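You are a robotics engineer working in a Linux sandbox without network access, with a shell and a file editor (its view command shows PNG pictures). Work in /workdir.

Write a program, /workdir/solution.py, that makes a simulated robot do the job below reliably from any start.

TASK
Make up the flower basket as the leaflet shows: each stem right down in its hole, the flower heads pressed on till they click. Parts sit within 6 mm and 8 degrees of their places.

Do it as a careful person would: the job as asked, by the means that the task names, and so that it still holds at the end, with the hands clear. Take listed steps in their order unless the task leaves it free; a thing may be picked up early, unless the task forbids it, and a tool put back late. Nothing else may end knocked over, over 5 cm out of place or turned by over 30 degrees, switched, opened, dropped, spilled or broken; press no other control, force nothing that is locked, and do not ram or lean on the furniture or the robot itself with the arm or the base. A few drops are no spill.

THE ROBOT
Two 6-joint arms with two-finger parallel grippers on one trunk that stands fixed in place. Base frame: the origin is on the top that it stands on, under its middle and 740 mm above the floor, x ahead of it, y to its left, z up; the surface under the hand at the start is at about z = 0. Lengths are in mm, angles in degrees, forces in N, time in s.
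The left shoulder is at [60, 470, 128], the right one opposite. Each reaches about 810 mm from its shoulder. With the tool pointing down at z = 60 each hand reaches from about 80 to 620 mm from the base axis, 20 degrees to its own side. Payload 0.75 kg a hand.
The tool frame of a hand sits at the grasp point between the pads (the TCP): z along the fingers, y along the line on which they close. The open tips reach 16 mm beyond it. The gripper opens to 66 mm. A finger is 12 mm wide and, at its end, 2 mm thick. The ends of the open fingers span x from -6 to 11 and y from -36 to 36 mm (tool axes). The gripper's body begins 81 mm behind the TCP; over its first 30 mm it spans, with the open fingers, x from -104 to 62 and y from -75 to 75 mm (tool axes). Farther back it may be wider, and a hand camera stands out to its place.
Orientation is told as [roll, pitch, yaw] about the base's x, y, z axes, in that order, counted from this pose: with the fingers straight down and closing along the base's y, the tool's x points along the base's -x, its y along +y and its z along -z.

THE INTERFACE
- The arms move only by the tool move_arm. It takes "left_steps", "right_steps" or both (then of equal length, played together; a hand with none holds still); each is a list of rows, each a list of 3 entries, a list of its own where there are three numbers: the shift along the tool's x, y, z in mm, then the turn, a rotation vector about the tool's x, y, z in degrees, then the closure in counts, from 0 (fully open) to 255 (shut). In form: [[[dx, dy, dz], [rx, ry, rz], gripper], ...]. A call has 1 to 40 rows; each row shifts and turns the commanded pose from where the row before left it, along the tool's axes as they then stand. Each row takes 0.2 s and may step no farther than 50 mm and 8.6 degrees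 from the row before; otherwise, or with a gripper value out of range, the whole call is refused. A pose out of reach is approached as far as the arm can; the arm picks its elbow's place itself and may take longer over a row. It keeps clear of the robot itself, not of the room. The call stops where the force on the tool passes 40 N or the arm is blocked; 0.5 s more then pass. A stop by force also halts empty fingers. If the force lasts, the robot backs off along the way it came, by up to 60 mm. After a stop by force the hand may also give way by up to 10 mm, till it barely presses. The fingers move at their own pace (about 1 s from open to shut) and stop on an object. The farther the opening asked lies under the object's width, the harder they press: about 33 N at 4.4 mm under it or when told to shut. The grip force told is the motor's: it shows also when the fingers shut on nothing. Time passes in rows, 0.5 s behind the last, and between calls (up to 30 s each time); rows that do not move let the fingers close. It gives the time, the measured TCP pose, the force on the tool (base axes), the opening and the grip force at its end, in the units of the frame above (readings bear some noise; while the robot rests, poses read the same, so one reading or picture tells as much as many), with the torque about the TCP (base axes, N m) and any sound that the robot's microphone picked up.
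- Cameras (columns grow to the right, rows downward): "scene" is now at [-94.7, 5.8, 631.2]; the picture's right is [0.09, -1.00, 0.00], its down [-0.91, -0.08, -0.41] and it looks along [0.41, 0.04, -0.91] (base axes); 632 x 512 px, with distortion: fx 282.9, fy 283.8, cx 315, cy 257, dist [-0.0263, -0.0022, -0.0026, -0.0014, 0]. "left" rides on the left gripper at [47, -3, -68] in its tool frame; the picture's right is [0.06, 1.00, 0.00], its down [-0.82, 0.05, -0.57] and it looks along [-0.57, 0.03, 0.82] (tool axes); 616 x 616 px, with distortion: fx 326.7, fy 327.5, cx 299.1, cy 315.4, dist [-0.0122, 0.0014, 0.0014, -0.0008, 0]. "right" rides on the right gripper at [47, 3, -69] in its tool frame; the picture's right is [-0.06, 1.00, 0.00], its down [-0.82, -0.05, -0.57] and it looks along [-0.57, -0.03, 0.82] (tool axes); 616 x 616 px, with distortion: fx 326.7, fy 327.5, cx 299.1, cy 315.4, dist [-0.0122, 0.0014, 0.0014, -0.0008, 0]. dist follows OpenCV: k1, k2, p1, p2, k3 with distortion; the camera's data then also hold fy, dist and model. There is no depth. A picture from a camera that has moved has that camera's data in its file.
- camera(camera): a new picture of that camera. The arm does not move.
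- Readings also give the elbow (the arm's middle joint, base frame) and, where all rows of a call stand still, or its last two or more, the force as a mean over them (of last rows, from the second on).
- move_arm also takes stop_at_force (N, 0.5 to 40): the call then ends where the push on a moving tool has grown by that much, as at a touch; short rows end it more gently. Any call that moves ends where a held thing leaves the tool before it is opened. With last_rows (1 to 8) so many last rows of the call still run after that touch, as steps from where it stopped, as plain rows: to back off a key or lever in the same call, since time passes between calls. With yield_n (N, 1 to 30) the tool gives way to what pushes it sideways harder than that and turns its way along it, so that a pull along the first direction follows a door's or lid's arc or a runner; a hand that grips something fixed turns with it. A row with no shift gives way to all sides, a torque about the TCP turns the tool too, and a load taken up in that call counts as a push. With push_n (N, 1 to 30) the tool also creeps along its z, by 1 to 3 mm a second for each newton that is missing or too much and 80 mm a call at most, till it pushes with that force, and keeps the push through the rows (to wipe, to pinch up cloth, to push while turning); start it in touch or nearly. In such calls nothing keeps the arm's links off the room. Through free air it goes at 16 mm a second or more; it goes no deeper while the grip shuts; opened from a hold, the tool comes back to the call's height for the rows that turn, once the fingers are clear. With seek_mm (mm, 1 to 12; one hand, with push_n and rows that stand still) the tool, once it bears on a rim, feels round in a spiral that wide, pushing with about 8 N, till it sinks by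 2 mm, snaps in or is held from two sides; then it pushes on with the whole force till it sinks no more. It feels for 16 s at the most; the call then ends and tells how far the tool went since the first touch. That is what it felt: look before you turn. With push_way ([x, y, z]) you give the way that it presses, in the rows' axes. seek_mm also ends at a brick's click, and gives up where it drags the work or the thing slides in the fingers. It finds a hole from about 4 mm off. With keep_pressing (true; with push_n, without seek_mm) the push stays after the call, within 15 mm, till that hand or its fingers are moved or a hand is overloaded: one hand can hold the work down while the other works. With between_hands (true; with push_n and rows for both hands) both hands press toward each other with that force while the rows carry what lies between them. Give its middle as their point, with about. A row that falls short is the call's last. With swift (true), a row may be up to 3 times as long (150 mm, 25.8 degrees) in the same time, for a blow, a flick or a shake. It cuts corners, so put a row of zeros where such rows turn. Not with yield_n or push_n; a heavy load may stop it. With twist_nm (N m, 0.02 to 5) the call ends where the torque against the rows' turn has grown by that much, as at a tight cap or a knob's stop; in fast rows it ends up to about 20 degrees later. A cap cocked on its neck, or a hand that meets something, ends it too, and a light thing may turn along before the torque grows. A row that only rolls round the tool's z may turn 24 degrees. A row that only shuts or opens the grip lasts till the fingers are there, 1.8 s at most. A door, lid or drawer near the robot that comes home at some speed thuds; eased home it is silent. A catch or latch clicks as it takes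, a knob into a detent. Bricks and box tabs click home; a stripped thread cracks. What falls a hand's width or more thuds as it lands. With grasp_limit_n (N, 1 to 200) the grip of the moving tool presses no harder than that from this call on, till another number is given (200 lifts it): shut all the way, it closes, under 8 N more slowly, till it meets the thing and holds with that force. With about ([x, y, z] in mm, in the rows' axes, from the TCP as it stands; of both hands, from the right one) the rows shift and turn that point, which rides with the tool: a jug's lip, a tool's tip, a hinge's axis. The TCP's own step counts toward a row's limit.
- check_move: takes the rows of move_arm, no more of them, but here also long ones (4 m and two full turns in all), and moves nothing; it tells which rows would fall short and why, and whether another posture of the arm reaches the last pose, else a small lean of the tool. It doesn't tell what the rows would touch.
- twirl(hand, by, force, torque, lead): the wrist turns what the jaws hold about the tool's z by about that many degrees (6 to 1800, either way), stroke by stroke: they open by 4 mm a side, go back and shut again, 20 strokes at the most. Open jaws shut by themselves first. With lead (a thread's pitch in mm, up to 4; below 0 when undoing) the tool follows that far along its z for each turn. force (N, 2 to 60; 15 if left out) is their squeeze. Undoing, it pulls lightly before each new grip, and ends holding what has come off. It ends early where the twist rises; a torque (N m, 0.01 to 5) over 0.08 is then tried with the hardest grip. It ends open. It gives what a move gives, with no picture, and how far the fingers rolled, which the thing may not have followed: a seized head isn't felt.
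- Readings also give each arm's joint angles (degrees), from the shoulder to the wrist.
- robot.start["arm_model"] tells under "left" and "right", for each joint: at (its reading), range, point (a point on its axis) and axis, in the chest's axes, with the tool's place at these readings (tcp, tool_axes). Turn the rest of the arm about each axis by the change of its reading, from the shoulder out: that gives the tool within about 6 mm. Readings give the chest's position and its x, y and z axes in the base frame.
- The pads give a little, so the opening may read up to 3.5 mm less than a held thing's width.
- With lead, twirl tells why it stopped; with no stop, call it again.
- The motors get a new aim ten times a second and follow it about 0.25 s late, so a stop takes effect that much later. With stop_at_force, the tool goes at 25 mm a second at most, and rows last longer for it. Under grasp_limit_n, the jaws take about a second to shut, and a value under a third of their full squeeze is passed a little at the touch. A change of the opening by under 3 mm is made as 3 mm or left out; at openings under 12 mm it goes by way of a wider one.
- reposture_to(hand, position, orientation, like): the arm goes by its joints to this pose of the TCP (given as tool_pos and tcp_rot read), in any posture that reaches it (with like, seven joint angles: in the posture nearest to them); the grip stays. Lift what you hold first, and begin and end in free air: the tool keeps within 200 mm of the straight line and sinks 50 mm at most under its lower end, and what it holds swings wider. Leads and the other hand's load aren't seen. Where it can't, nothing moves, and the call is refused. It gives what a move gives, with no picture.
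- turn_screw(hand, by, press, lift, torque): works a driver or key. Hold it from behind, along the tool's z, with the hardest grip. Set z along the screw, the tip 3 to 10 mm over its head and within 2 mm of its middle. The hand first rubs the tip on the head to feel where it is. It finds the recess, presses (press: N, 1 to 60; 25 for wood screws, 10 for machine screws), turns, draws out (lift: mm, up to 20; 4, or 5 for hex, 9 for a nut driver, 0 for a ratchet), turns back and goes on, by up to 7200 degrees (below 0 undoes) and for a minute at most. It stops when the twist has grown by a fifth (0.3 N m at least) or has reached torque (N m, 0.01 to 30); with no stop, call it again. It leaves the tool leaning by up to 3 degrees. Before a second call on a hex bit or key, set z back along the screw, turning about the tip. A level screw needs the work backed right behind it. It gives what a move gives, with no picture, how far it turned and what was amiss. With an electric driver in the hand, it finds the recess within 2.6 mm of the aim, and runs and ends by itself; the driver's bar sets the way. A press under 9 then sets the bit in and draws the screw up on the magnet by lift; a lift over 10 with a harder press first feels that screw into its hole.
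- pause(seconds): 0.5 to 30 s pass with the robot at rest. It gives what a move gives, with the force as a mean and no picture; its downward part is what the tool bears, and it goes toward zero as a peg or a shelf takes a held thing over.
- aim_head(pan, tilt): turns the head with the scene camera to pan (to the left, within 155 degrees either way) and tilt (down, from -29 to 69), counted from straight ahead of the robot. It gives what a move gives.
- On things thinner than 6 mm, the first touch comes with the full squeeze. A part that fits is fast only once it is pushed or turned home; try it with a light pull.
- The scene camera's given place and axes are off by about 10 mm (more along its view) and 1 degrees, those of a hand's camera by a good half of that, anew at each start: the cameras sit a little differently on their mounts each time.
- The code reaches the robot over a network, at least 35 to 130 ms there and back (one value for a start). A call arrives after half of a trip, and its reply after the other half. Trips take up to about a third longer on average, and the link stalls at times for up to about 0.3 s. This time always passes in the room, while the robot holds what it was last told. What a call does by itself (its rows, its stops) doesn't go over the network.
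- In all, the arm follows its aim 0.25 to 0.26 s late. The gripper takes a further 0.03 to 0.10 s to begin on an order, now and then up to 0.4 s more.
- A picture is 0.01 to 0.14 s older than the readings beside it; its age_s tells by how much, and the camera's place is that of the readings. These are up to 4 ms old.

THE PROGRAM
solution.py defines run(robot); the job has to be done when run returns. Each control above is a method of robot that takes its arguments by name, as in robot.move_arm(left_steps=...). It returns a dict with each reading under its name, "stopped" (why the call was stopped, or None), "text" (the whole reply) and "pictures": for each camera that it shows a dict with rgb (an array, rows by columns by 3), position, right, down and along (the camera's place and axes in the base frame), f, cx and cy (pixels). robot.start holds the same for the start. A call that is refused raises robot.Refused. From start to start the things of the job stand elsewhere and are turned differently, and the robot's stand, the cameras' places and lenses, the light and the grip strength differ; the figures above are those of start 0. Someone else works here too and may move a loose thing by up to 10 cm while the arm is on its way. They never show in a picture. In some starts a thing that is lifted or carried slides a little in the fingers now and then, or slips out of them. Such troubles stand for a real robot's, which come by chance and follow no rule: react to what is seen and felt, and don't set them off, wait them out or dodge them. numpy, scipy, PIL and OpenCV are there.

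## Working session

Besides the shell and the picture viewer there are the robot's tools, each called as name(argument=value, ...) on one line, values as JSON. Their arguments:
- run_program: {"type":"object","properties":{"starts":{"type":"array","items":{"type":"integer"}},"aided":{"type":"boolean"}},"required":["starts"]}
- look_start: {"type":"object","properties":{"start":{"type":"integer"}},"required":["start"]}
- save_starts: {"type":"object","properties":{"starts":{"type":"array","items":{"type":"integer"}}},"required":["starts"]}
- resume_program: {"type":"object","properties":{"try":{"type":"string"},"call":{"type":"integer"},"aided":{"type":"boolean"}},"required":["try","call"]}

Start 0 reads:
time_s: 0.0
left_tool_pos: [342.0, 85.0, 233.7]
left_tcp_rot: [0.8, 0.5, -0.3]
left_force: [-1.3, 0.6, -0.2]
left_wrist_torque: [-0.04, -0.04, 0.0]
left_width: 66.0
left_finger_force: 0.1
left_joint angles: [53.8, 26.6, 0.0, 51.1, 0.0, 103.3, 53.4]
left_elbow: [171.0, 319.3, 370.1]
right_tool_pos: [323.9, -139.3, 234.7]
right_tcp_rot: [-0.7, 0.5, 0.3]
right_force: [0.0, -0.2, 0.3]
right_wrist_torque: [-0.01, 0.01, 0.0]
right_width: 66.0
right_finger_force: 0.0
right_joint angles: [51.4, 13.4, 0.0, 71.2, 0.0, 96.3, 51.1]
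right_elbow: [138.8, -370.0, 406.0]
chest position: [0.0, -0.0, 128.1]
chest axes: [[1.0, 0.0, 0.0], [0.0, 1.0, 0.0], [0.0, 0.0, 1.0]]
head pan, tilt: [5.0, 66.0]
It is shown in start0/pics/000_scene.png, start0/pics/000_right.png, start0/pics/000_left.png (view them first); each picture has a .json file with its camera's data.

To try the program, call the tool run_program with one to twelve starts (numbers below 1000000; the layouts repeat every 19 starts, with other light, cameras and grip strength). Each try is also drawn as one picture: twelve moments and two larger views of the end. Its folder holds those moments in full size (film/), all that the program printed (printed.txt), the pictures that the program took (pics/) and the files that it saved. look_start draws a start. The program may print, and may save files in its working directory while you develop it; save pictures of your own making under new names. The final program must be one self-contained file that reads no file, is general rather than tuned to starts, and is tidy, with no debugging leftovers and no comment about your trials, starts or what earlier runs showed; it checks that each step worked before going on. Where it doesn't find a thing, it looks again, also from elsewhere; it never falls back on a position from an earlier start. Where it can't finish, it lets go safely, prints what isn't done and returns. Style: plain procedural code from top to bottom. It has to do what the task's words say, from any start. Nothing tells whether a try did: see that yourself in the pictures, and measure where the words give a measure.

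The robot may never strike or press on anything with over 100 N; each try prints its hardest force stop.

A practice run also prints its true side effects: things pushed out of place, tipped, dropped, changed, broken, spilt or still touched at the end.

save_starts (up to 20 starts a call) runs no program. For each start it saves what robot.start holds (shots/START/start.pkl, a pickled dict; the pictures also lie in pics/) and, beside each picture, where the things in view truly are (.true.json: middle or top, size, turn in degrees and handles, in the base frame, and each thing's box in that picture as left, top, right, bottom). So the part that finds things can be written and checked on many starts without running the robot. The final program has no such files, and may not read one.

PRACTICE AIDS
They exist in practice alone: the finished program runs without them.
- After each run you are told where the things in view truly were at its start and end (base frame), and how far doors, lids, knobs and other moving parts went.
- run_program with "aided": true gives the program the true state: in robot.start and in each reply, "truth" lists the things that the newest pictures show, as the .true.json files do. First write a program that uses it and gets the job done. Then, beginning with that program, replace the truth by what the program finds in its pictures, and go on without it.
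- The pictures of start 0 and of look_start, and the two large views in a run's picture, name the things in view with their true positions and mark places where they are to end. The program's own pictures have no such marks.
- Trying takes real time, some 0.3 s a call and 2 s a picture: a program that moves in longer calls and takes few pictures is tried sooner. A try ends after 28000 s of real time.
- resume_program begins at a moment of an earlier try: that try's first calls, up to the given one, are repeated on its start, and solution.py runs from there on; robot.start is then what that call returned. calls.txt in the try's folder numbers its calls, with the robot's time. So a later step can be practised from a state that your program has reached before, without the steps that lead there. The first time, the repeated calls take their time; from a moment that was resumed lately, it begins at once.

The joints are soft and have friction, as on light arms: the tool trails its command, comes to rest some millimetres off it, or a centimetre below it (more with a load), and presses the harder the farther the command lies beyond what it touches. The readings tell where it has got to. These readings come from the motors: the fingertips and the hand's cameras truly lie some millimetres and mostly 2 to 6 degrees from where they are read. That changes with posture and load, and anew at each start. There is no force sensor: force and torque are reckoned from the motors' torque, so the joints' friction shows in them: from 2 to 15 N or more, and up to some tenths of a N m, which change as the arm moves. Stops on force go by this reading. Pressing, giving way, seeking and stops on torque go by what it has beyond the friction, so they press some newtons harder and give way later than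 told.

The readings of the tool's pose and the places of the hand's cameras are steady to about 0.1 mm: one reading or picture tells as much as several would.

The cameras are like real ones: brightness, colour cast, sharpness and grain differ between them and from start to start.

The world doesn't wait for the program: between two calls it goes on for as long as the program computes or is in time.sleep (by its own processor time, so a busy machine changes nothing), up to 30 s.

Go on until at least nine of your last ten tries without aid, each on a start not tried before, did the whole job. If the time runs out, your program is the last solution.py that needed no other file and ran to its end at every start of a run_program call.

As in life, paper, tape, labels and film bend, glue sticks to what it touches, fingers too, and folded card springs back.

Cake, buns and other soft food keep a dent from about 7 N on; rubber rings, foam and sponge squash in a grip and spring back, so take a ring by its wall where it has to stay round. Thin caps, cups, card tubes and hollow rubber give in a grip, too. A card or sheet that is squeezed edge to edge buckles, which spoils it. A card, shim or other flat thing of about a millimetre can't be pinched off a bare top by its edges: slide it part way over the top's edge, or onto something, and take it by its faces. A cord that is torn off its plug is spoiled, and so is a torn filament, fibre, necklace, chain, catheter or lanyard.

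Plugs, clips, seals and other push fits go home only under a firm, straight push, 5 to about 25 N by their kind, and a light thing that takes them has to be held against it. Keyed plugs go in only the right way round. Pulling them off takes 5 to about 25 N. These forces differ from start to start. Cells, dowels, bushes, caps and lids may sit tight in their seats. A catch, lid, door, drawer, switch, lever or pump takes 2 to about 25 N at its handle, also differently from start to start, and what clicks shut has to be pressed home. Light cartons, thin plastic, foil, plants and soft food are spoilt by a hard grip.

```bash
cd /workdir; ls -laR . | head -60; for f in start0/pics/*.json; do echo $f; cat $f; echo; done; nproc; free -g; python3 -V; python3 -c "import cv2, numpy, scipy; print(cv2.__version__, numpy.__version__, scipy.__version__)"
```

```text
.:
total 16
drwxr-xr-x  4 agent agent 4096 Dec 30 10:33 .
drwxr-xr-x 22 root  root  4096 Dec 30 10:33 ..
drwxr-xr-x  2 agent agent 4096 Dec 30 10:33 pics
drwxr-xr-x  3 agent agent 4096 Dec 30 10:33 start0

./pics:
total 8
drwxr-xr-x 2 agent agent 4096 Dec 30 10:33 .
drwxr-xr-x 4 agent agent 4096 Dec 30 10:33 ..

./start0:
total 12
drwxr-xr-x 3 agent agent 4096 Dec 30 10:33 .
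drwxr-xr-x 4 agent agent 4096 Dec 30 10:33 ..
drwxr-xr-x 2 agent agent 4096 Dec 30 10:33 pics

./start0/pics:
total 1584
drwxr-xr-x 2 agent agent   4096 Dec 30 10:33 .
drwxr-xr-x 3 agent agent   4096 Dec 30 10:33 ..
-rw-r--r-- 1 agent agent    271 Jan  1  1970 000_left.json
-rw-r--r-- 1 agent agent 573492 Jan  1  1970 000_left.png
-rw-r--r-- 1 agent agent    276 Jan  1  1970 000_right.json
-rw-r--r-- 1 agent agent 506085 Jan  1  1970 000_right.png
-rw-r--r-- 1 agent agent    273 Jan  1  1970 000_scene.json
-rw-r--r-- 1 agent agent 513314 Jan  1  1970 000_scene.png
start0/pics/000_left.json
{"position": [295.2, 81.3, 302.6], "right": [-0.0545, 0.9985, 0.014], "down": [0.8215, 0.0368, 0.569], "along": [0.5676, 0.0426, -0.8223], "f": 326.7, "cx": 299.1, "cy": 315.4, "fy": 327.5, "dist": [-0.0122, 0.0014, 0.0014, -0.0008, 0], "model": "radial", "age_s": 0.043}
start0/pics/000_right.json
{"position": [277.7, -136.4, 304.1], "right": [0.0542, 0.9984, -0.0124], "down": [0.8216, -0.0376, 0.5688], "along": [0.5675, -0.041, -0.8223], "f": 326.7, "cx": 299.1, "cy": 315.4, "fy": 327.5, "dist": [-0.0122, 0.0014, 0.0014, -0.0008, 0], "model": "radial", "age_s": 0.023}
start0/pics/000_scene.json
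{"position": [-94.7, 5.8, 631.2], "right": [0.0878, -0.9961, 0.0], "down": [-0.9101, -0.0802, -0.4065], "along": [0.405, 0.0357, -0.9136], "f": 282.9, "cx": 315.0, "cy": 257.0, "fy": 283.8, "dist": [-0.0263, -0.0022, -0.0026, -0.0014, 0], "model": "radial", "age_s": 0.029}
2
               total        used        free      shared  buff/cache   available
Mem:               3           0           3           0           0           3
Swap:              0           0           0
Python 3.13.15
4.12.0 2.3.5 1.16.1
```

View /workdir/start0/pics/000_scene.png

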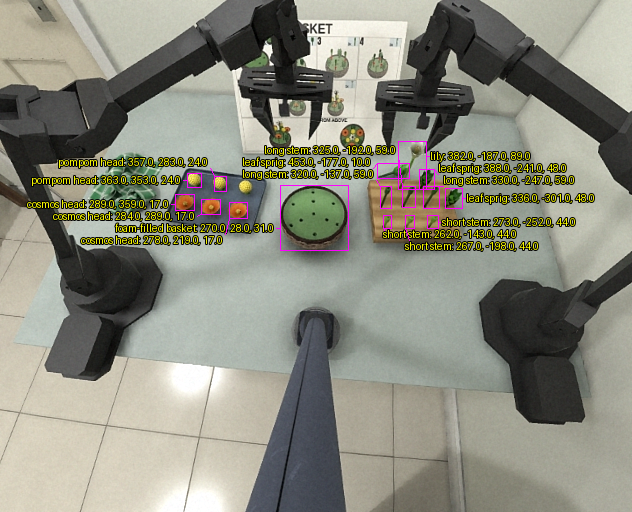

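View /workdir/start0/pics/000_right.png

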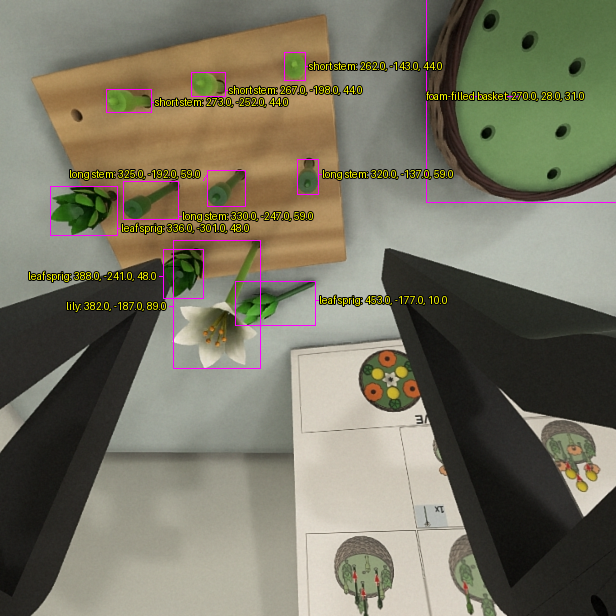

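View /workdir/start0/pics/000_left.png

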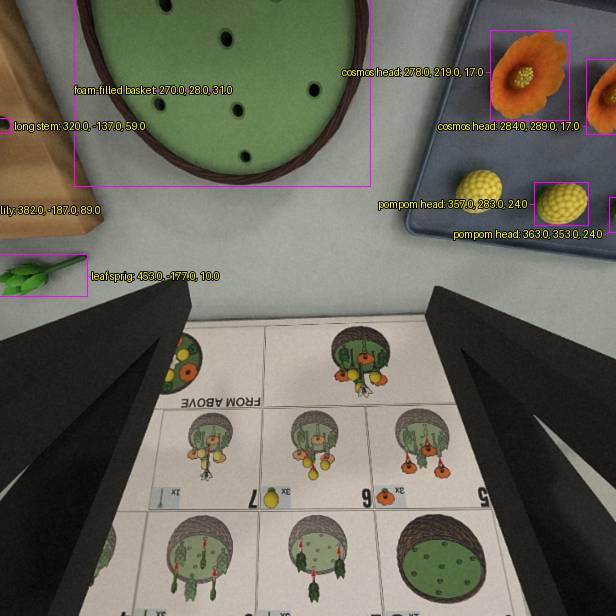

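save_starts(starts=[0,1,2,3,4,5,6,7,8,9,10,11,12,13,14,15,16,17,18])

```text
shots/0: start.pkl, pics/000_scene.true.json, pics/000_right.true.json, pics/000_left.true.json
shots/1: start.pkl, pics/000_scene.true.json, pics/000_right.true.json, pics/000_left.true.json
shots/2: start.pkl, pics/000_scene.true.json, pics/000_right.true.json, pics/000_left.true.json
shots/3: start.pkl, pics/000_scene.true.json, pics/000_right.true.json, pics/000_left.true.json
shots/4: start.pkl, pics/000_scene.true.json, pics/000_right.true.json, pics/000_left.true.json
shots/5: start.pkl, pics/000_scene.true.json, pics/000_right.true.json, pics/000_left.true.json
shots/6: start.pkl, pics/000_scene.true.json, pics/000_right.true.json, pics/000_left.true.json
shots/7: start.pkl, pics/000_scene.true.json, pics/000_right.true.json, pics/000_left.true.json
shots/8: start.pkl, pics/000_scene.true.json, pics/000_right.true.json, pics/000_left.true.json
shots/9: start.pkl, pics/000_scene.true.json, pics/000_right.true.json, pics/000_left.true.json
shots/10: start.pkl, pics/000_scene.true.json, pics/000_right.true.json, pics/000_left.true.json
shots/11: start.pkl, pics/000_scene.true.json, pics/000_right.true.json, pics/000_left.true.json
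shots/12: start.pkl, pics/000_scene.true.json, pics/000_right.true.json, pics/000_left.true.json
shots/13: start.pkl, pics/000_scene.true.json, pics/000_right.true.json, pics/000_left.true.json
shots/14: start.pkl, pics/000_scene.true.json, pics/000_right.true.json, pics/000_left.true.json
shots/15: start.pkl, pics/000_scene.true.json, pics/000_right.true.json, pics/000_left.true.json
shots/16: start.pkl, pics/000_scene.true.json, pics/000_right.true.json, pics/000_left.true.json
shots/17: start.pkl, pics/000_scene.true.json, pics/000_right.true.json, pics/000_left.true.json
shots/18: start.pkl, pics/000_scene.true.json, pics/000_right.true.json, pics/000_left.true.json
```

```bash
cd /workdir; ls -R . | head -60
```

```text
.:
pics
shots
start0

./pics:

./shots:
0
1
10
11
12
13
14
15
16
17
18
2
3
4
5
6
7
8
9

./shots/0:
pics
start.pkl

./shots/0/pics:
000_left.json
000_left.png
000_left.true.json
000_right.json
000_right.png
000_right.true.json
000_scene.json
000_scene.png
000_scene.true.json

./shots/1:
pics
start.pkl

./shots/1/pics:
000_left.json
000_left.png
000_left.true.json
000_right.json
000_right.png
000_right.true.json
000_scene.json
000_scene.png
000_scene.true.json

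./shots/10:
pics
```

```bash
cd /workdir; cat shots/0/pics/000_scene.true.json; echo; python3 -c "
import pickle
s=pickle.load(open('shots/0/start.pkl','rb'))
for k,v in s.items():
    if k=='pictures':
        for c,p in v.items(): print(c,{a:(b if a!='rgb' else b.shape) for a,b in p.items()})
    else: print(k,':',v)
"
python3 -c "
from PIL import Image
ims=[Image.open(f'shots/{i}/pics/000_scene.png').crop((60,0,600,330)) for i in range(19)]
for n,(a,b) in enumerate([(0,9),(9,19)]):
    W=Image.new('RGB',(540*3,330*4))
    for k,im in enumerate(ims[a:b]): W.paste(im,((k%3)*540,(k//3)*330))
    W.save(f'/tmp/m{n}.png')
"
```

```text
{"time_s": 0.0, "things": [{"name": "foam-filled basket", "centre": [270.0, 28.0, 31.0], "size": [160.0, 158.0, 62.0], "yaw": 157.0, "tilt": 0, "foot_top_z": [0.0, 62.0], "box": [280, 185, 348, 250]}, {"name": "short stem", "centre": [262.0, -143.0, 44.0], "size": [12.0, 12.0, 79.0], "yaw": -84.0, "tilt": 0, "foot_top_z": [4.0, 83.0], "box": [383, 215, 391, 228]}, {"name": "long stem", "centre": [320.0, -137.0, 59.0], "size": [12.0, 12.0, 109.0], "yaw": -84.0, "tilt": 0, "foot_top_z": [4.0, 113.0], "box": [380, 186, 391, 208]}, {"name": "leaf sprig", "centre": [453.0, -177.0, 10.0], "size": [30.0, 29.0, 88.0], "yaw": -153.0, "tilt": 80, "foot_top_z": [-18.0, 38.0], "box": [377, 163, 409, 178]}, {"name": "short stem", "centre": [267.0, -198.0, 44.0], "size": [12.0, 12.0, 79.0], "yaw": -84.0, "tilt": 0, "foot_top_z": [4.0, 83.0], "box": [405, 215, 414, 228]}, {"name": "long stem", "centre": [325.0, -192.0, 59.0], "size": [12.0, 12.0, 109.0], "yaw": -84.0, "tilt": 0, "foot_top_z": [4.0, 113.0], "box": [402, 186, 415, 207]}, {"name": "leaf sprig", "centre": [336.0, -301.0, 48.0], "size": [30.0, 29.0, 88.0], "yaw": -84.0, "tilt": 0, "foot_top_z":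 [4.0, 92.0], "box": [445, 188, 462, 208]}, {"name": "short stem", "centre": [273.0, -252.0, 44.0], "size": [12.0, 12.0, 79.0], "yaw": -84.0, "tilt": 0, "foot_top_z": [4.0, 83.0], "box": [427, 215, 438, 228]}, {"name": "long stem", "centre": [330.0, -247.0, 59.0], "size": [12.0, 12.0, 109.0], "yaw": -84.0, "tilt": 0, "foot_top_z": [4.0, 113.0], "box": [423, 186, 439, 208]}, {"name": "leaf sprig", "centre": [388.0, -241.0, 48.0], "size": [30.0, 29.0, 88.0], "yaw": -84.0, "tilt": 0, "foot_top_z": [4.0, 92.0], "box": [419, 169, 434, 189]}, {"name": "lily", "centre": [382.0, -187.0, 89.0], "size": [44.0, 44.0, 170.0], "yaw": -84.0, "tilt": 1, "foot_top_z": [4.0, 174.0], "box": [398, 141, 426, 189]}, {"name": "cosmos head", "centre": [289.0, 359.0, 17.0], "size": [46.0, 46.0, 25.0], "yaw": -94.0, "tilt": 0, "foot_top_z": [4.0, 29.0], "box": [175, 194, 194, 210]}, {"name": "pompom head", "centre": [363.0, 353.0, 24.0], "size": [32.0, 32.0, 40.0], "yaw": -94.0, "tilt": 0, "foot_top_z": [4.0, 44.0], "box": [187, 173, 201, 187]}, {"name": "cosmos head", "centre": [284.0, 289.0, 17.0], "size": [46.0, 46.0, 25.0], "yaw": -94.0, "tilt": 0, "foot_top_z": [4.0, 29.0], "box": [201, 199, 220, 214]}, {"name": "pompom head", "centre": [357.0, 283.0, 24.0], "size": [32.0, 32.0, 40.0], "yaw": -94.0, "tilt": 0, "foot_top_z": [4.0, 44.0], "box": [214, 176, 226, 191]}, {"name": "cosmos head", "centre": [278.0, 219.0, 17.0], "size": [46.0, 46.0, 25.0], "yaw": -94.0, "tilt": 0, "foot_top_z": [4.0, 29.0], "box": [229, 202, 247, 218]}]}
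stopped : None
text : time_s: 0.0
left_tool_pos: [342.0, 85.0, 233.7]
left_tcp_rot: [0.8, 0.5, -0.3]
left_force: [-1.3, 0.6, -0.2]
left_wrist_torque: [-0.04, -0.04, 0.0]
left_width: 66.0
left_finger_force: 0.1
left_joint angles: [53.8, 26.6, 0.0, 51.1, 0.0, 103.3, 53.4]
left_elbow: [171.0, 319.3, 370.1]
right_tool_pos: [323.9, -139.3, 234.7]
right_tcp_rot: [-0.7, 0.5, 0.3]
right_force: [0.0, -0.2, 0.3]
right_wrist_torque: [-0.01, 0.01, 0.0]
right_width: 66.0
right_finger_force: 0.0
right_joint angles: [51.4, 13.4, 0.0, 71.2, 0.0, 96.3, 51.1]
right_elbow: [138.8, -370.0, 406.0]
chest position: [0.0, -0.0, 128.1]
chest axes: [[1.0, 0.0, 0.0], [0.0, 1.0, 0.0], [0.0, 0.0, 1.0]]
head pan, tilt: [5.0, 66.0]
time_s : 0.0
left_tool_pos : [342.0, 85.0, 233.7]
left_tcp_rot : [0.8, 0.5, -0.3]
left_force : [-1.3, 0.6, -0.2]
left_wrist_torque : [-0.04, -0.04, 0.0]
left_width : 66.0
left_finger_force : 0.1
left_joint angles : [53.8, 26.6, 0.0, 51.1, 0.0, 103.3, 53.4]
left_elbow : [171.0, 319.3, 370.1]
right_tool_pos : [323.9, -139.3, 234.7]
right_tcp_rot : [-0.7, 0.5, 0.3]
right_force : [0.0, -0.2, 0.3]
right_wrist_torque : [-0.01, 0.01, 0.0]
right_width : 66.0
right_finger_force : 0.0
right_joint angles : [51.4, 13.4, 0.0, 71.2, 0.0, 96.3, 51.1]
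right_elbow : [138.8, -370.0, 406.0]
chest position : [0.0, -0.0, 128.1]
chest axes : [[1.0, 0.0, 0.0], [0.0, 1.0, 0.0], [0.0, 0.0, 1.0]]
head pan, tilt : [5.0, 66.0]
scene {'position': array([-94.7,   5.8, 631.2]), 'right': array([ 0.0878, -0.9961,  0.    ]), 'down': array([-0.9101, -0.0802, -0.4065]), 'along': array([ 0.405 ,  0.0357, -0.9136]), 'f': 282.9, 'cx': 315.0, 'cy': 257.0, 'fy': 283.8, 'dist': array([-0.0263, -0.0022, -0.0026, -0.0014,  0.    ]), 'model': 'radial', 'age_s': 0.029, 'rgb': (512, 632, 3)}
right {'position': array([ 277.7, -136.4,  304.1]), 'right': array([ 0.0542,  0.9984, -0.0124]), 'down': array([ 0.8216, -0.0376,  0.5688]), 'along': array([ 0.5675, -0.041 , -0.8223]), 'f': 326.7, 'cx': 299.1, 'cy': 315.4, 'fy': 327.5, 'dist': array([-0.0122,  0.0014,  0.0014, -0.0008,  0.    ]), 'model': 'radial', 'age_s': 0.023, 'rgb': (616, 616, 3)}
left {'position': array([295.2,  81.3, 302.6]), 'right': array([-0.0545,  0.9985,  0.014 ]), 'down': array([0.8215, 0.0368, 0.569 ]), 'along': array([ 0.5676,  0.0426, -0.8223]), 'f': 326.7, 'cx': 299.1, 'cy': 315.4, 'fy': 327.5, 'dist': array([-0.0122,  0.0014,  0.0014, -0.0008,  0.    ]), 'model': 'radial', 'age_s': 0.043, 'rgb': (616, 616, 3)}
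arm_model : {'left': {'at': [53.8, 26.59, 0.0, 51.12, 0.01, 103.27, 53.41], 'range': [[-175.0, 175.0], [-104.0, 70.0], [0.0, 0.0], [2.0, 178.0], [-175.0, 175.0], [-105.0, 126.0], [-175.0, 175.0]], 'point': [[60.0, 470.0, -48.0], [60.0, 470.0, 0.0], [60.0, 470.0, 0.0], [170.8, 318.7, 241.6], [286.2, 161.0, 284.2], [343.9, 82.1, 305.5], [342.8, 83.6, 200.7]], 'axis': [[0.0, 0.0, -1.0], [0.807, 0.5906, 0.0], [0.0, 0.0, 0.0], [0.807, 0.5906, 0.0], [-0.5771, 0.7885, -0.2128], [0.807, 0.5906, -0.0002], [0.0103, -0.0137, 0.9999]], 'slides': [False, False, False, False, False, False, False], 'tcp': [341.9, 84.9, 105.8], 'tool_axes': [[-0.9999, 0.0059, 0.0096], [0.0061, 0.9999, 0.0136], [-0.0095, 0.0137, -0.9999]]}, 'right': {'at': [51.4, 13.38, 0.0, 71.18, 0.03, 96.34, 51.09], 'range': [[-175.0, 175.0], [-104.0, 70.0], [0.0, 0.0], [2.0, 178.0], [-175.0, 175.0], [-105.0, 126.0], [-175.0, 175.0]], 'point': [[60.0, -470.0, -48.0], [60.0, -470.0, 0.0], [60.0, -470.0, 0.0], [139.5, -370.5, 278.1], [263.7, -214.8, 297.1], [325.8, -137.0, 306.5], [324.7, -138.3, 201.8]], 'axis': [[0.0, 0.0, 1.0], [-0.7816, 0.6238, 0.0], [0.0, 0.0, 0.0], [-0.7816, 0.6238, 0.0], [0.621, 0.778, 0.0948], [-0.7816, 0.6238, 0.0005], [-0.0102, -0.012, -0.9999]], 'slides': [False, False, False, False, False, False, False], 'tcp': [323.8, -139.4, 106.8], 'tool_axes': [[-0.9999, -0.0047, 0.0095], [-0.0049, 0.9999, -0.0119], [-0.0095, -0.012, -0.9999]]}}
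```

View /tmp/m0.png

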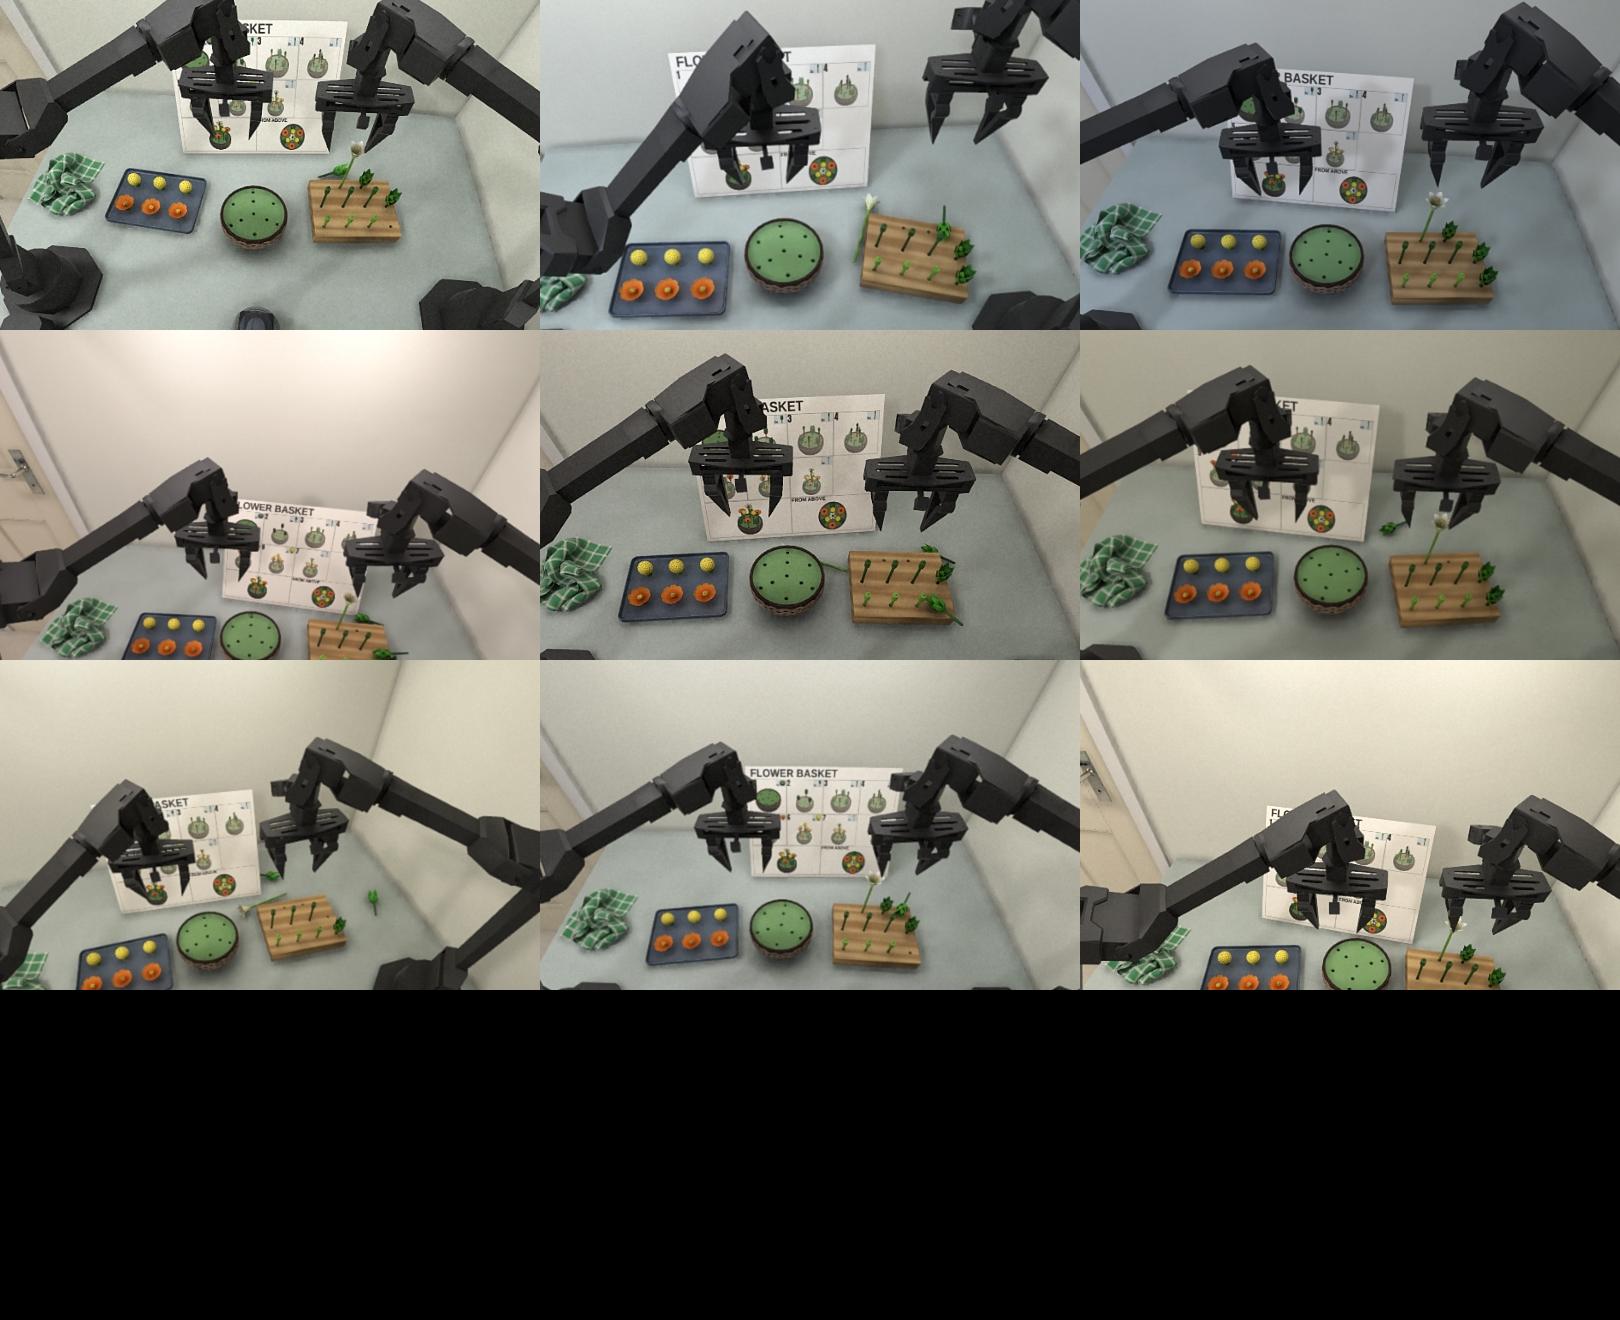

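View /tmp/m1.png

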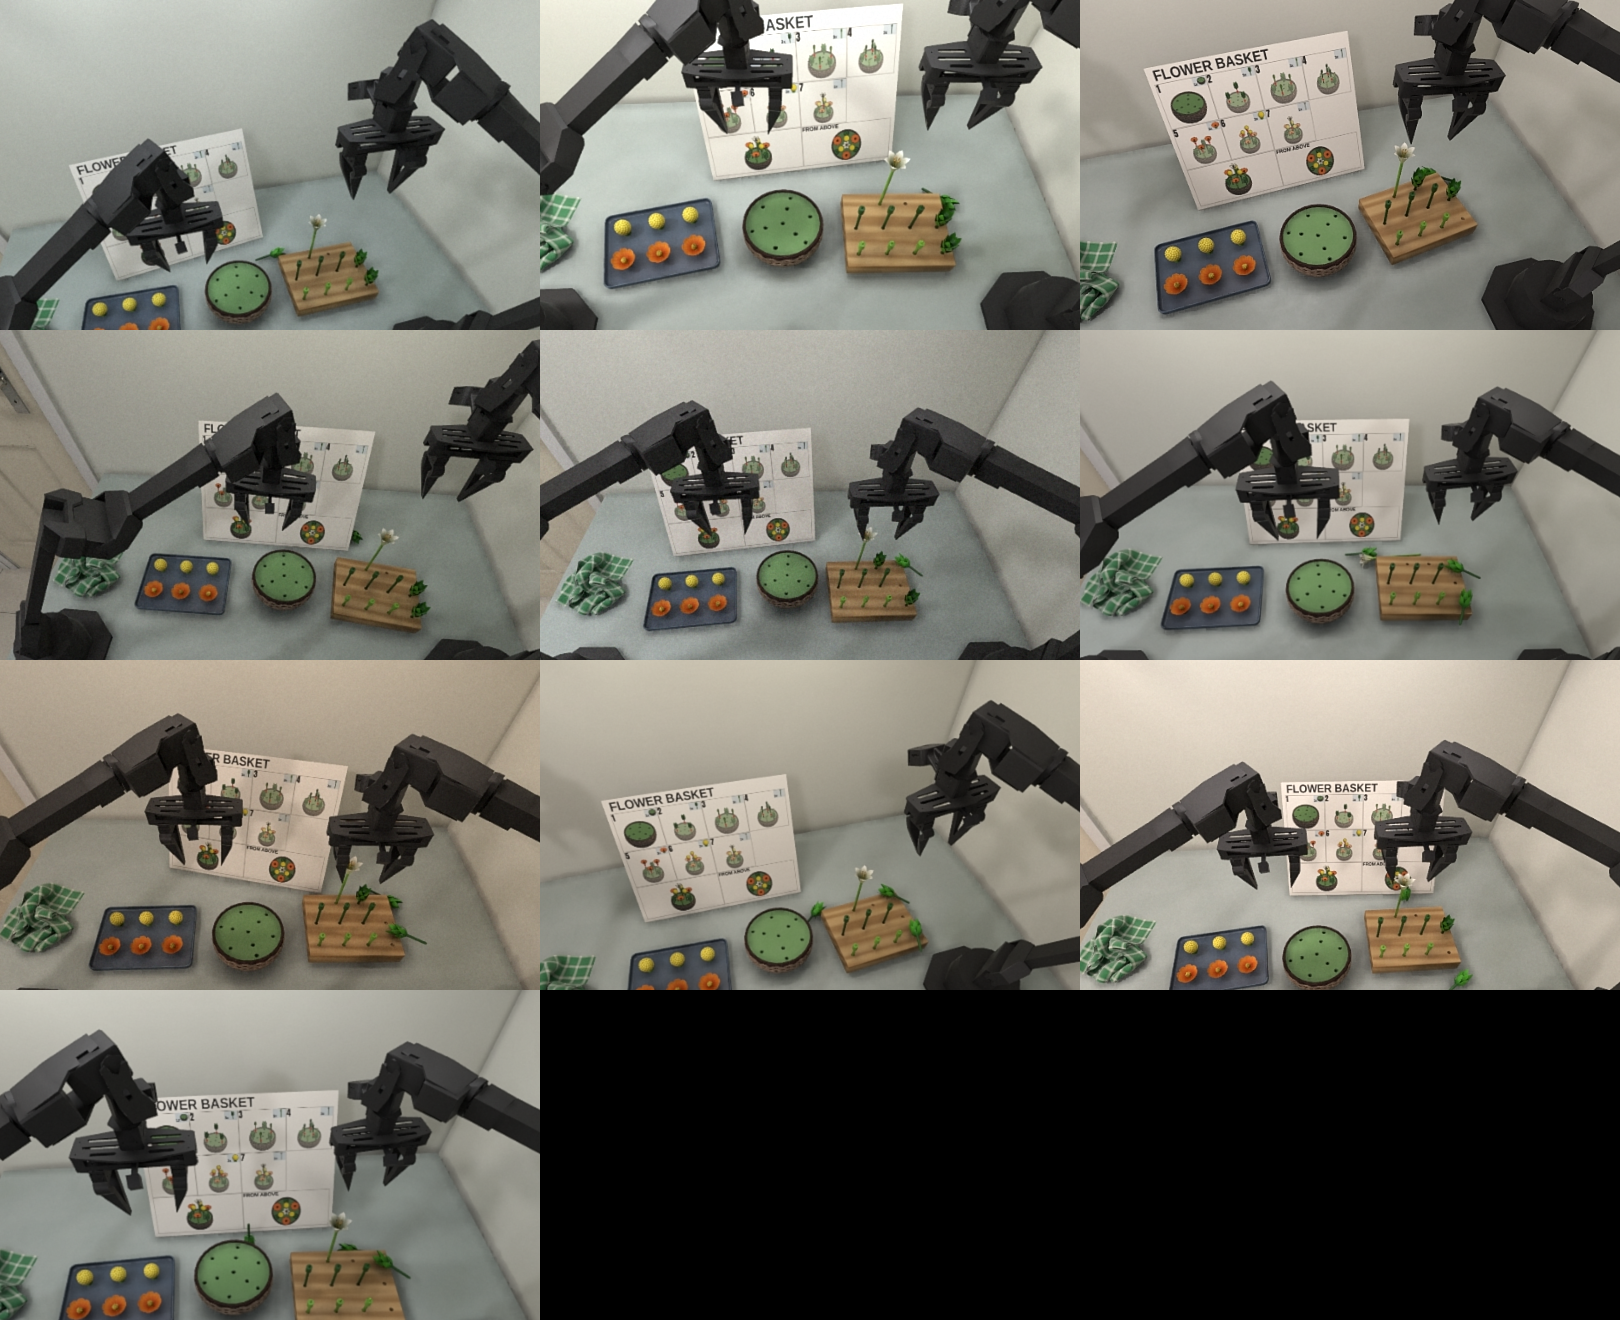

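```bash
cd /workdir; python3 -c "
import json
for i in range(19):
    T={}
    for c in ['scene','right','left']:
        for t in json.load(open(f'shots/{i}/pics/000_{c}.true.json'))['things']:
            T[(t['name'],tuple(t['centre']))]=t
    print('== start',i,len(T), set(k for t in T.values() for k in t)-{'name','centre','size','yaw','tilt','foot_top_z','box'})
    for k,t in sorted(T.items()):
        if t['name'] in('leaf sprig','lily','foam-filled basket') or t['tilt']>1 or t['name'] not in ('short stem','long stem','cosmos head','pompom head'):
            print('   ',t['name'],t['centre'],t['size'],t['yaw'],t['tilt'],t['foot_top_z'])
    print('    short',[t['centre'][:2] for t in T.values() if t['name']=='short stem'],'cos',[t['centre'][:2] for t in T.values() if t['name']=='cosmos head'])
"

```

```text
== start 0 16 set()
    foam-filled basket [270.0, 28.0, 31.0] [160.0, 158.0, 62.0] 157.0 0 [0.0, 62.0]
    leaf sprig [336.0, -301.0, 48.0] [30.0, 29.0, 88.0] -84.0 0 [4.0, 92.0]
    leaf sprig [388.0, -241.0, 48.0] [30.0, 29.0, 88.0] -84.0 0 [4.0, 92.0]
    leaf sprig [453.0, -177.0, 10.0] [30.0, 29.0, 88.0] -153.0 80 [-18.0, 38.0]
    lily [382.0, -187.0, 89.0] [44.0, 44.0, 170.0] -84.0 1 [4.0, 174.0]
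    short [[262.0, -143.0], [267.0, -198.0], [273.0, -252.0]] cos [[289.0, 359.0], [284.0, 289.0], [278.0, 219.0]]
== start 1 16 set()
    foam-filled basket [274.0, -11.0, 31.0] [160.0, 158.0, 62.0] -86.0 0 [0.0, 62.0]
    leaf sprig [181.0, -349.0, 48.0] [30.0, 29.0, 88.0] -106.0 0 [4.0, 92.0]
    leaf sprig [237.0, -366.0, 48.0] [30.0, 29.0, 88.0] -106.0 0 [4.0, 92.0]
    leaf sprig [320.0, -361.0, 50.0] [30.0, 29.0, 88.0] 75.0 94 [27.0, 73.0]
    lily [341.0, -193.0, 12.0] [44.0, 44.0, 170.0] 67.0 84 [-20.0, 44.0]
    short [[227.0, -191.0], [211.0, -244.0], [196.0, -297.0]] cos [[225.0, 295.0], [221.0, 226.0], [217.0, 156.0]]
== start 2 16 set()
    foam-filled basket [314.0, 40.0, 31.0] [160.0, 158.0, 62.0] -90.0 0 [0.0, 62.0]
    leaf sprig [277.0, -289.0, 48.0] [30.0, 29.0, 88.0] -85.0 0 [4.0, 92.0]
    leaf sprig [335.0, -283.0, 48.0] [30.0, 29.0, 88.0] -85.0 0 [4.0, 92.0]
    leaf sprig [388.0, -223.0, 48.0] [30.0, 29.0, 88.0] -85.0 0 [4.0, 92.0]
    lily [381.0, -169.0, 89.0] [44.0, 44.0, 170.0] -85.0 1 [4.0, 174.0]
    short [[262.0, -125.0], [267.0, -179.0], [272.0, -234.0]] cos [[267.0, 332.0], [272.0, 262.0], [278.0, 192.0]]
== start 3 16 set()
    foam-filled basket [327.0, 48.0, 31.0] [160.0, 158.0, 62.0] -88.0 0 [0.0, 62.0]
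    leaf sprig [263.0, -296.0, 48.0] [30.0, 29.0, 88.0] -92.0 0 [4.0, 92.0]
    leaf sprig [306.0, -312.0, 50.0] [30.0, 29.0, 88.0] 173.0 94 [28.0, 71.0]
    leaf sprig [436.0, -298.0, 10.0] [30.0, 29.0, 88.0] 140.0 80 [-16.0, 36.0]
    lily [381.0, -189.0, 89.0] [44.0, 44.0, 170.0] -91.0 1 [4.0, 174.0]
    short [[268.0, -131.0], [266.0, -186.0], [265.0, -241.0]] cos [[290.0, 335.0], [291.0, 265.0], [293.0, 195.0]]
== start 4 16 set()
    foam-filled basket [323.0, 31.0, 31.0] [160.0, 158.0, 62.0] -89.0 0 [0.0, 62.0]
    leaf sprig [248.0, -291.0, 50.0] [30.0, 29.0, 88.0] -62.0 94 [28.0, 71.0]
    leaf sprig [325.0, -297.0, 48.0] [30.0, 29.0, 88.0] -90.0 0 [4.0, 92.0]
    leaf sprig [419.0, -327.0, 10.0] [30.0, 29.0, 88.0] 158.0 80 [-12.0, 32.0]
    lily [396.0, -28.0, 12.0] [44.0, 44.0, 170.0] 142.0 84 [-24.0, 48.0]
    short [[267.0, -132.0], [267.0, -187.0], [267.0, -242.0]] cos [[280.0, 347.0], [286.0, 277.0], [293.0, 207.0]]
== start 5 16 set()
    foam-filled basket [327.0, 31.0, 31.0] [160.0, 158.0, 62.0] 77.0 0 [0.0, 62.0]
    leaf sprig [278.0, -304.0, 48.0] [30.0, 29.0, 88.0] -84.0 0 [4.0, 92.0]
    leaf sprig [336.0, -298.0, 48.0] [30.0, 29.0, 88.0] -8.0 0 [4.0, 92.0]
    leaf sprig [514.0, -125.0, 10.0] [30.0, 29.0, 88.0] -143.0 80 [-12.0, 32.0]
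    lily [381.0, -183.0, 89.0] [44.0, 44.0, 170.0] -84.0 1 [4.0, 174.0]
    short [[260.0, -140.0], [266.0, -195.0], [272.0, -249.0]] cos [[279.0, 345.0], [286.0, 275.0], [293.0, 205.0]]
== start 6 16 set()
    foam-filled basket [338.0, -6.0, 31.0] [160.0, 158.0, 62.0] -92.0 0 [0.0, 62.0]
    leaf sprig [271.0, -343.0, 48.0] [30.0, 29.0, 88.0] -92.0 0 [4.0, 92.0]
    leaf sprig [355.0, -517.0, 10.0] [30.0, 29.0, 88.0] -109.0 80 [-12.0, 32.0]
    leaf sprig [555.0, -232.0, 11.0] [30.0, 29.0, 88.0] 128.0 83 [-13.0, 36.0]
    lily [446.0, -194.0, 12.0] [44.0, 44.0, 170.0] -162.0 84 [-24.0, 48.0]
    short [[277.0, -178.0], [275.0, -233.0], [273.0, -288.0]] cos [[289.0, 285.0], [289.0, 215.0], [289.0, 145.0]]
== start 7 16 set()
    foam-filled basket [304.0, 37.0, 31.0] [160.0, 158.0, 62.0] -98.0 0 [0.0, 62.0]
    leaf sprig [298.0, -285.0, 48.0] [30.0, 29.0, 88.0] 123.0 0 [4.0, 92.0]
    leaf sprig [358.0, -233.0, 48.0] [30.0, 29.0, 88.0] -93.0 0 [4.0, 92.0]
    leaf sprig [379.0, -291.0, 50.0] [30.0, 29.0, 88.0] 61.0 94 [27.0, 73.0]
    lily [360.0, -179.0, 89.0] [44.0, 44.0, 170.0] -93.0 1 [4.0, 175.0]
    short [[249.0, -117.0], [246.0, -172.0], [243.0, -227.0]] cos [[262.0, 334.0], [271.0, 264.0], [279.0, 195.0]]
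== start 8 16 set()
    foam-filled basket [334.0, 6.0, 31.0] [160.0, 158.0, 62.0] -161.0 0 [0.0, 62.0]
    leaf sprig [271.0, -301.0, 48.0] [30.0, 29.0, 88.0] -91.0 0 [4.0, 92.0]
    leaf sprig [329.0, -301.0, 48.0] [30.0, 29.0, 88.0] -91.0 0 [4.0, 92.0]
    leaf sprig [387.0, -247.0, 48.0] [30.0, 29.0, 88.0] -91.0 0 [4.0, 92.0]
    lily [387.0, -192.0, 89.0] [44.0, 44.0, 170.0] -91.0 1 [4.0, 174.0]
    short [[273.0, -136.0], [272.0, -191.0], [271.0, -246.0]] cos [[264.0, 319.0], [274.0, 249.0], [284.0, 180.0]]
== start 9 16 set()
    foam-filled basket [324.0, -83.0, 31.0] [160.0, 158.0, 62.0] -97.0 0 [0.0, 62.0]
    leaf sprig [267.0, -397.0, 48.0] [30.0, 29.0, 88.0] -90.0 0 [4.0, 92.0]
    leaf sprig [325.0, -397.0, 48.0] [30.0, 29.0, 88.0] -90.0 0 [4.0, 92.0]
    leaf sprig [436.0, -195.0, 10.0] [30.0, 29.0, 88.0] -149.0 80 [-16.0, 36.0]
    lily [382.0, -288.0, 89.0] [44.0, 44.0, 170.0] -90.0 1 [4.0, 174.0]
    short [[267.0, -233.0], [267.0, -288.0], [267.0, -343.0]] cos [[285.0, 253.0], [282.0, 183.0], [279.0, 113.0]]
== start 10 16 set()
    foam-filled basket [266.0, 9.0, 31.0] [160.0, 158.0, 62.0] -106.0 0 [0.0, 62.0]
    leaf sprig [199.0, -302.0, 48.0] [30.0, 29.0, 88.0] -91.0 0 [4.0, 92.0]
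    leaf sprig [257.0, -303.0, 48.0] [30.0, 29.0, 88.0] -91.0 0 [4.0, 92.0]
    leaf sprig [345.0, -336.0, 10.0] [30.0, 29.0, 88.0] -48.0 80 [-12.0, 32.0]
    lily [317.0, -195.0, 89.0] [44.0, 44.0, 170.0] -91.0 1 [4.0, 174.0]
    short [[203.0, -137.0], [202.0, -192.0], [201.0, -247.0]] cos [[213.0, 328.0], [226.0, 259.0], [239.0, 190.0]]
== start 11 16 set()
    foam-filled basket [302.0, -75.0, 31.0] [160.0, 158.0, 62.0] 100.0 0 [0.0, 62.0]
    leaf sprig [337.0, -388.0, 48.0] [30.0, 29.0, 88.0] -81.0 0 [4.0, 92.0]
    leaf sprig [385.0, -325.0, 48.0] [30.0, 29.0, 88.0] -81.0 0 [4.0, 92.0]
    leaf sprig [431.0, -404.0, 10.0] [30.0, 29.0, 88.0] 154.0 80 [-12.0, 32.0]
    lily [376.0, -271.0, 89.0] [44.0, 44.0, 170.0] -81.0 1 [4.0, 174.0]
    short [[253.0, -235.0], [262.0, -289.0], [271.0, -343.0]] cos [[277.0, 226.0], [281.0, 156.0], [285.0, 86.0]]
== start 12 16 set()
    foam-filled basket [279.0, -35.0, 31.0] [160.0, 158.0, 62.0] -87.0 0 [0.0, 62.0]
    leaf sprig [202.0, -348.0, 48.0] [30.0, 29.0, 88.0] -96.0 0 [4.0, 92.0]
    leaf sprig [260.0, -354.0, 48.0] [30.0, 29.0, 88.0] -96.0 0 [4.0, 92.0]
    leaf sprig [481.0, -236.0, 10.0] [30.0, 29.0, 88.0] -102.0 80 [-16.0, 36.0]
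    lily [329.0, -252.0, 89.0] [44.0, 44.0, 170.0] -96.0 1 [4.0, 174.0]
    short [[221.0, -184.0], [215.0, -238.0], [209.0, -293.0]] cos [[228.0, 292.0], [229.0, 222.0], [229.0, 152.0]]
== start 13 16 set()
    foam-filled basket [335.0, 16.0, 31.0] [160.0, 158.0, 62.0] -93.0 0 [0.0, 62.0]
    leaf sprig [254.0, -282.0, 48.0] [30.0, 29.0, 88.0] -89.0 0 [4.0, 92.0]
    leaf sprig [364.0, -310.0, 50.0] [30.0, 29.0, 88.0] -42.0 94 [28.0, 71.0]
    leaf sprig [369.0, -225.0, 48.0] [30.0, 29.0, 88.0] -89.0 0 [4.0, 92.0]
    lily [367.0, -170.0, 89.0] [44.0, 44.0, 170.0] -89.0 1 [4.0, 174.0]
    short [[251.0, -117.0], [252.0, -172.0], [253.0, -227.0]] cos [[257.0, 332.0], [264.0, 263.0], [271.0, 193.0]]
== start 14 16 set()
    foam-filled basket [302.0, 32.0, 31.0] [160.0, 158.0, 62.0] -84.0 0 [0.0, 62.0]
    leaf sprig [250.0, -297.0, 44.0] [30.0, 29.0, 88.0] 77.0 79 [16.0, 72.0]
    leaf sprig [352.0, -318.0, 50.0] [30.0, 29.0, 88.0] -40.0 94 [27.0, 73.0]
    leaf sprig [438.0, -74.0, 10.0] [30.0, 29.0, 88.0] -31.0 80 [-16.0, 36.0]
    lily [425.0, -155.0, 12.0] [44.0, 44.0, 170.0] -168.0 84 [-24.0, 48.0]
    short [[267.0, -133.0], [267.0, -188.0], [267.0, -243.0]] cos [[264.0, 360.0], [269.0, 290.0], [273.0, 220.0]]
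== start 15 16 set()
    foam-filled basket [293.0, 26.0, 31.0] [160.0, 158.0, 62.0] 110.0 0 [0.0, 62.0]
    leaf sprig [299.0, -328.0, 50.0] [30.0, 29.0, 88.0] 148.0 94 [33.0, 67.0]
    leaf sprig [396.0, -239.0, 48.0] [30.0, 29.0, 88.0] -88.0 0 [4.0, 92.0]
    leaf sprig [434.0, -319.0, 10.0] [30.0, 29.0, 88.0] -46.0 80 [-12.0, 32.0]
    lily [394.0, -185.0, 89.0] [44.0, 44.0, 170.0] -88.0 1 [3.0, 175.0]
    short [[276.0, -133.0], [278.0, -188.0], [280.0, -243.0]] cos [[261.0, 336.0], [266.0, 267.0], [270.0, 197.0]]
== start 16 16 set()
    foam-filled basket [286.0, -74.0, 31.0] [160.0, 158.0, 62.0] -26.0 0 [0.0, 62.0]
    leaf sprig [200.0, -390.0, 50.0] [30.0, 29.0, 88.0] -119.0 94 [28.0, 71.0]
    leaf sprig [332.0, -395.0, 44.0] [30.0, 29.0, 88.0] -13.0 79 [17.0, 70.0]
    leaf sprig [350.0, -179.0, 10.0] [30.0, 29.0, 88.0] 44.0 80 [-18.0, 38.0]
    lily [320.0, -279.0, 89.0] [44.0, 44.0, 170.0] -87.0 1 [4.0, 174.0]
    short [[202.0, -230.0], [205.0, -285.0], [208.0, -340.0]] cos [[234.0, 240.0], [229.0, 170.0], [225.0, 100.0]]
== start 17 16 set()
    foam-filled basket [272.0, 20.0, 31.0] [160.0, 158.0, 62.0] -107.0 0 [0.0, 62.0]
    leaf sprig [195.0, -300.0, 10.0] [30.0, 29.0, 88.0] 35.0 80 [-12.0, 32.0]
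    leaf sprig [325.0, -297.0, 48.0] [30.0, 29.0, 88.0] -90.0 0 [4.0, 92.0]
    leaf sprig [472.0, -236.0, 44.0] [30.0, 29.0, 88.0] 131.0 180 [0.0, 88.0]
    lily [382.0, -188.0, 89.0] [44.0, 44.0, 170.0] -90.0 1 [4.0, 174.0]
    short [[267.0, -132.0], [267.0, -187.0], [267.0, -242.0]] cos [[253.0, 326.0], [261.0, 256.0], [269.0, 187.0]]
== start 18 16 set()
    foam-filled basket [283.0, 15.0, 31.0] [160.0, 158.0, 62.0] -100.0 0 [0.0, 62.0]
    leaf sprig [283.0, -317.0, 44.0] [30.0, 29.0, 88.0] -8.0 79 [17.0, 70.0]
    leaf sprig [350.0, -266.0, 10.0] [30.0, 29.0, 88.0] -176.0 80 [-18.0, 38.0]
    leaf sprig [380.0, -21.0, 44.0] [30.0, 29.0, 88.0] -81.0 180 [0.0, 88.0]
    lily [309.0, -185.0, 89.0] [44.0, 44.0, 170.0] -91.0 1 [3.0, 175.0]
    short [[196.0, -127.0], [194.0, -182.0], [193.0, -237.0]] cos [[231.0, 326.0], [235.0, 257.0], [239.0, 187.0]]
```

look_start(start=11)

```text
time_s: 0.0
left_tool_pos: [396.8, 469.4, 270.3]
left_tcp_rot: [0.0, 0.7, 0.0]
left_force: [-0.5, 0.2, 0.4]
left_wrist_torque: [-0.02, 0.02, 0.03]
left_width: 66.0
left_finger_force: 0.0
left_joint angles: [0.1, -3.4, 0.0, 85.9, 0.0, 98.2, 0.1]
left_elbow: [102.0, 470.0, 430.9]
right_tool_pos: [309.8, -280.8, 274.7]
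right_tcp_rot: [-0.5, 0.6, 0.1]
right_force: [-0.3, 0.1, 0.2]
right_wrist_torque: [0.02, -0.01, 0.01]
right_width: 66.0
right_finger_force: 0.1
right_joint angles: [37.2, -7.7, 0.0, 89.8, 0.0, 98.7, 37.0]
right_elbow: [75.0, -458.9, 432.9]
chest position: [-0.0, 0.2, 128.0]
chest axes: [[1.0, 0.0, 0.0], [0.0, 1.0, 0.0], [0.0, 0.0, 1.0]]
head pan, tilt: [-14.9, 60.2]
pictures: runs/002_start11/pics/000_scene.png, runs/002_start11/pics/000_right.png, runs/002_start11/pics/000_left.png
```

View /workdir/runs/002_start11/pics/000_scene.png

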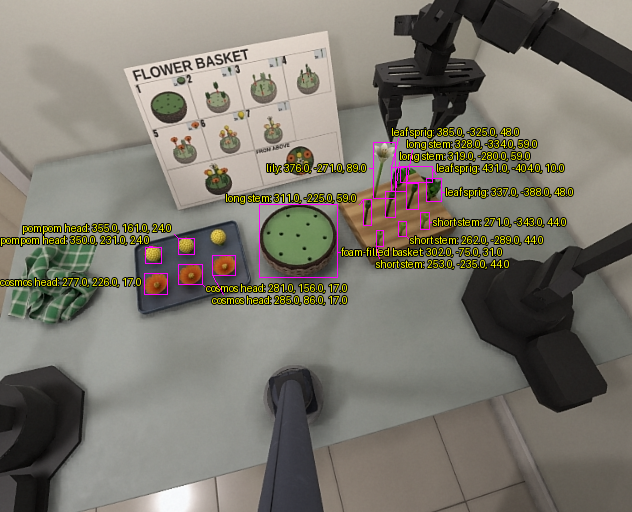

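```bash
cd /workdir; python3 -c "
from PIL import Image
im=Image.open('shots/11/pics/000_scene.png').crop((110,20,360,220)).resize((1250,1000),Image.LANCZOS); im.save('/tmp/a.png')
ims=[Image.open(f'shots/{i}/pics/000_right.png') for i in [1,3,4,14,16,18]]
W=Image.new('RGB',(616*3,616*2))
for k,im in enumerate(ims): W.paste(im,((k%3)*616,(k//3)*616))
W.save('/tmp/b.png')
"
```

```text
(no output)
```

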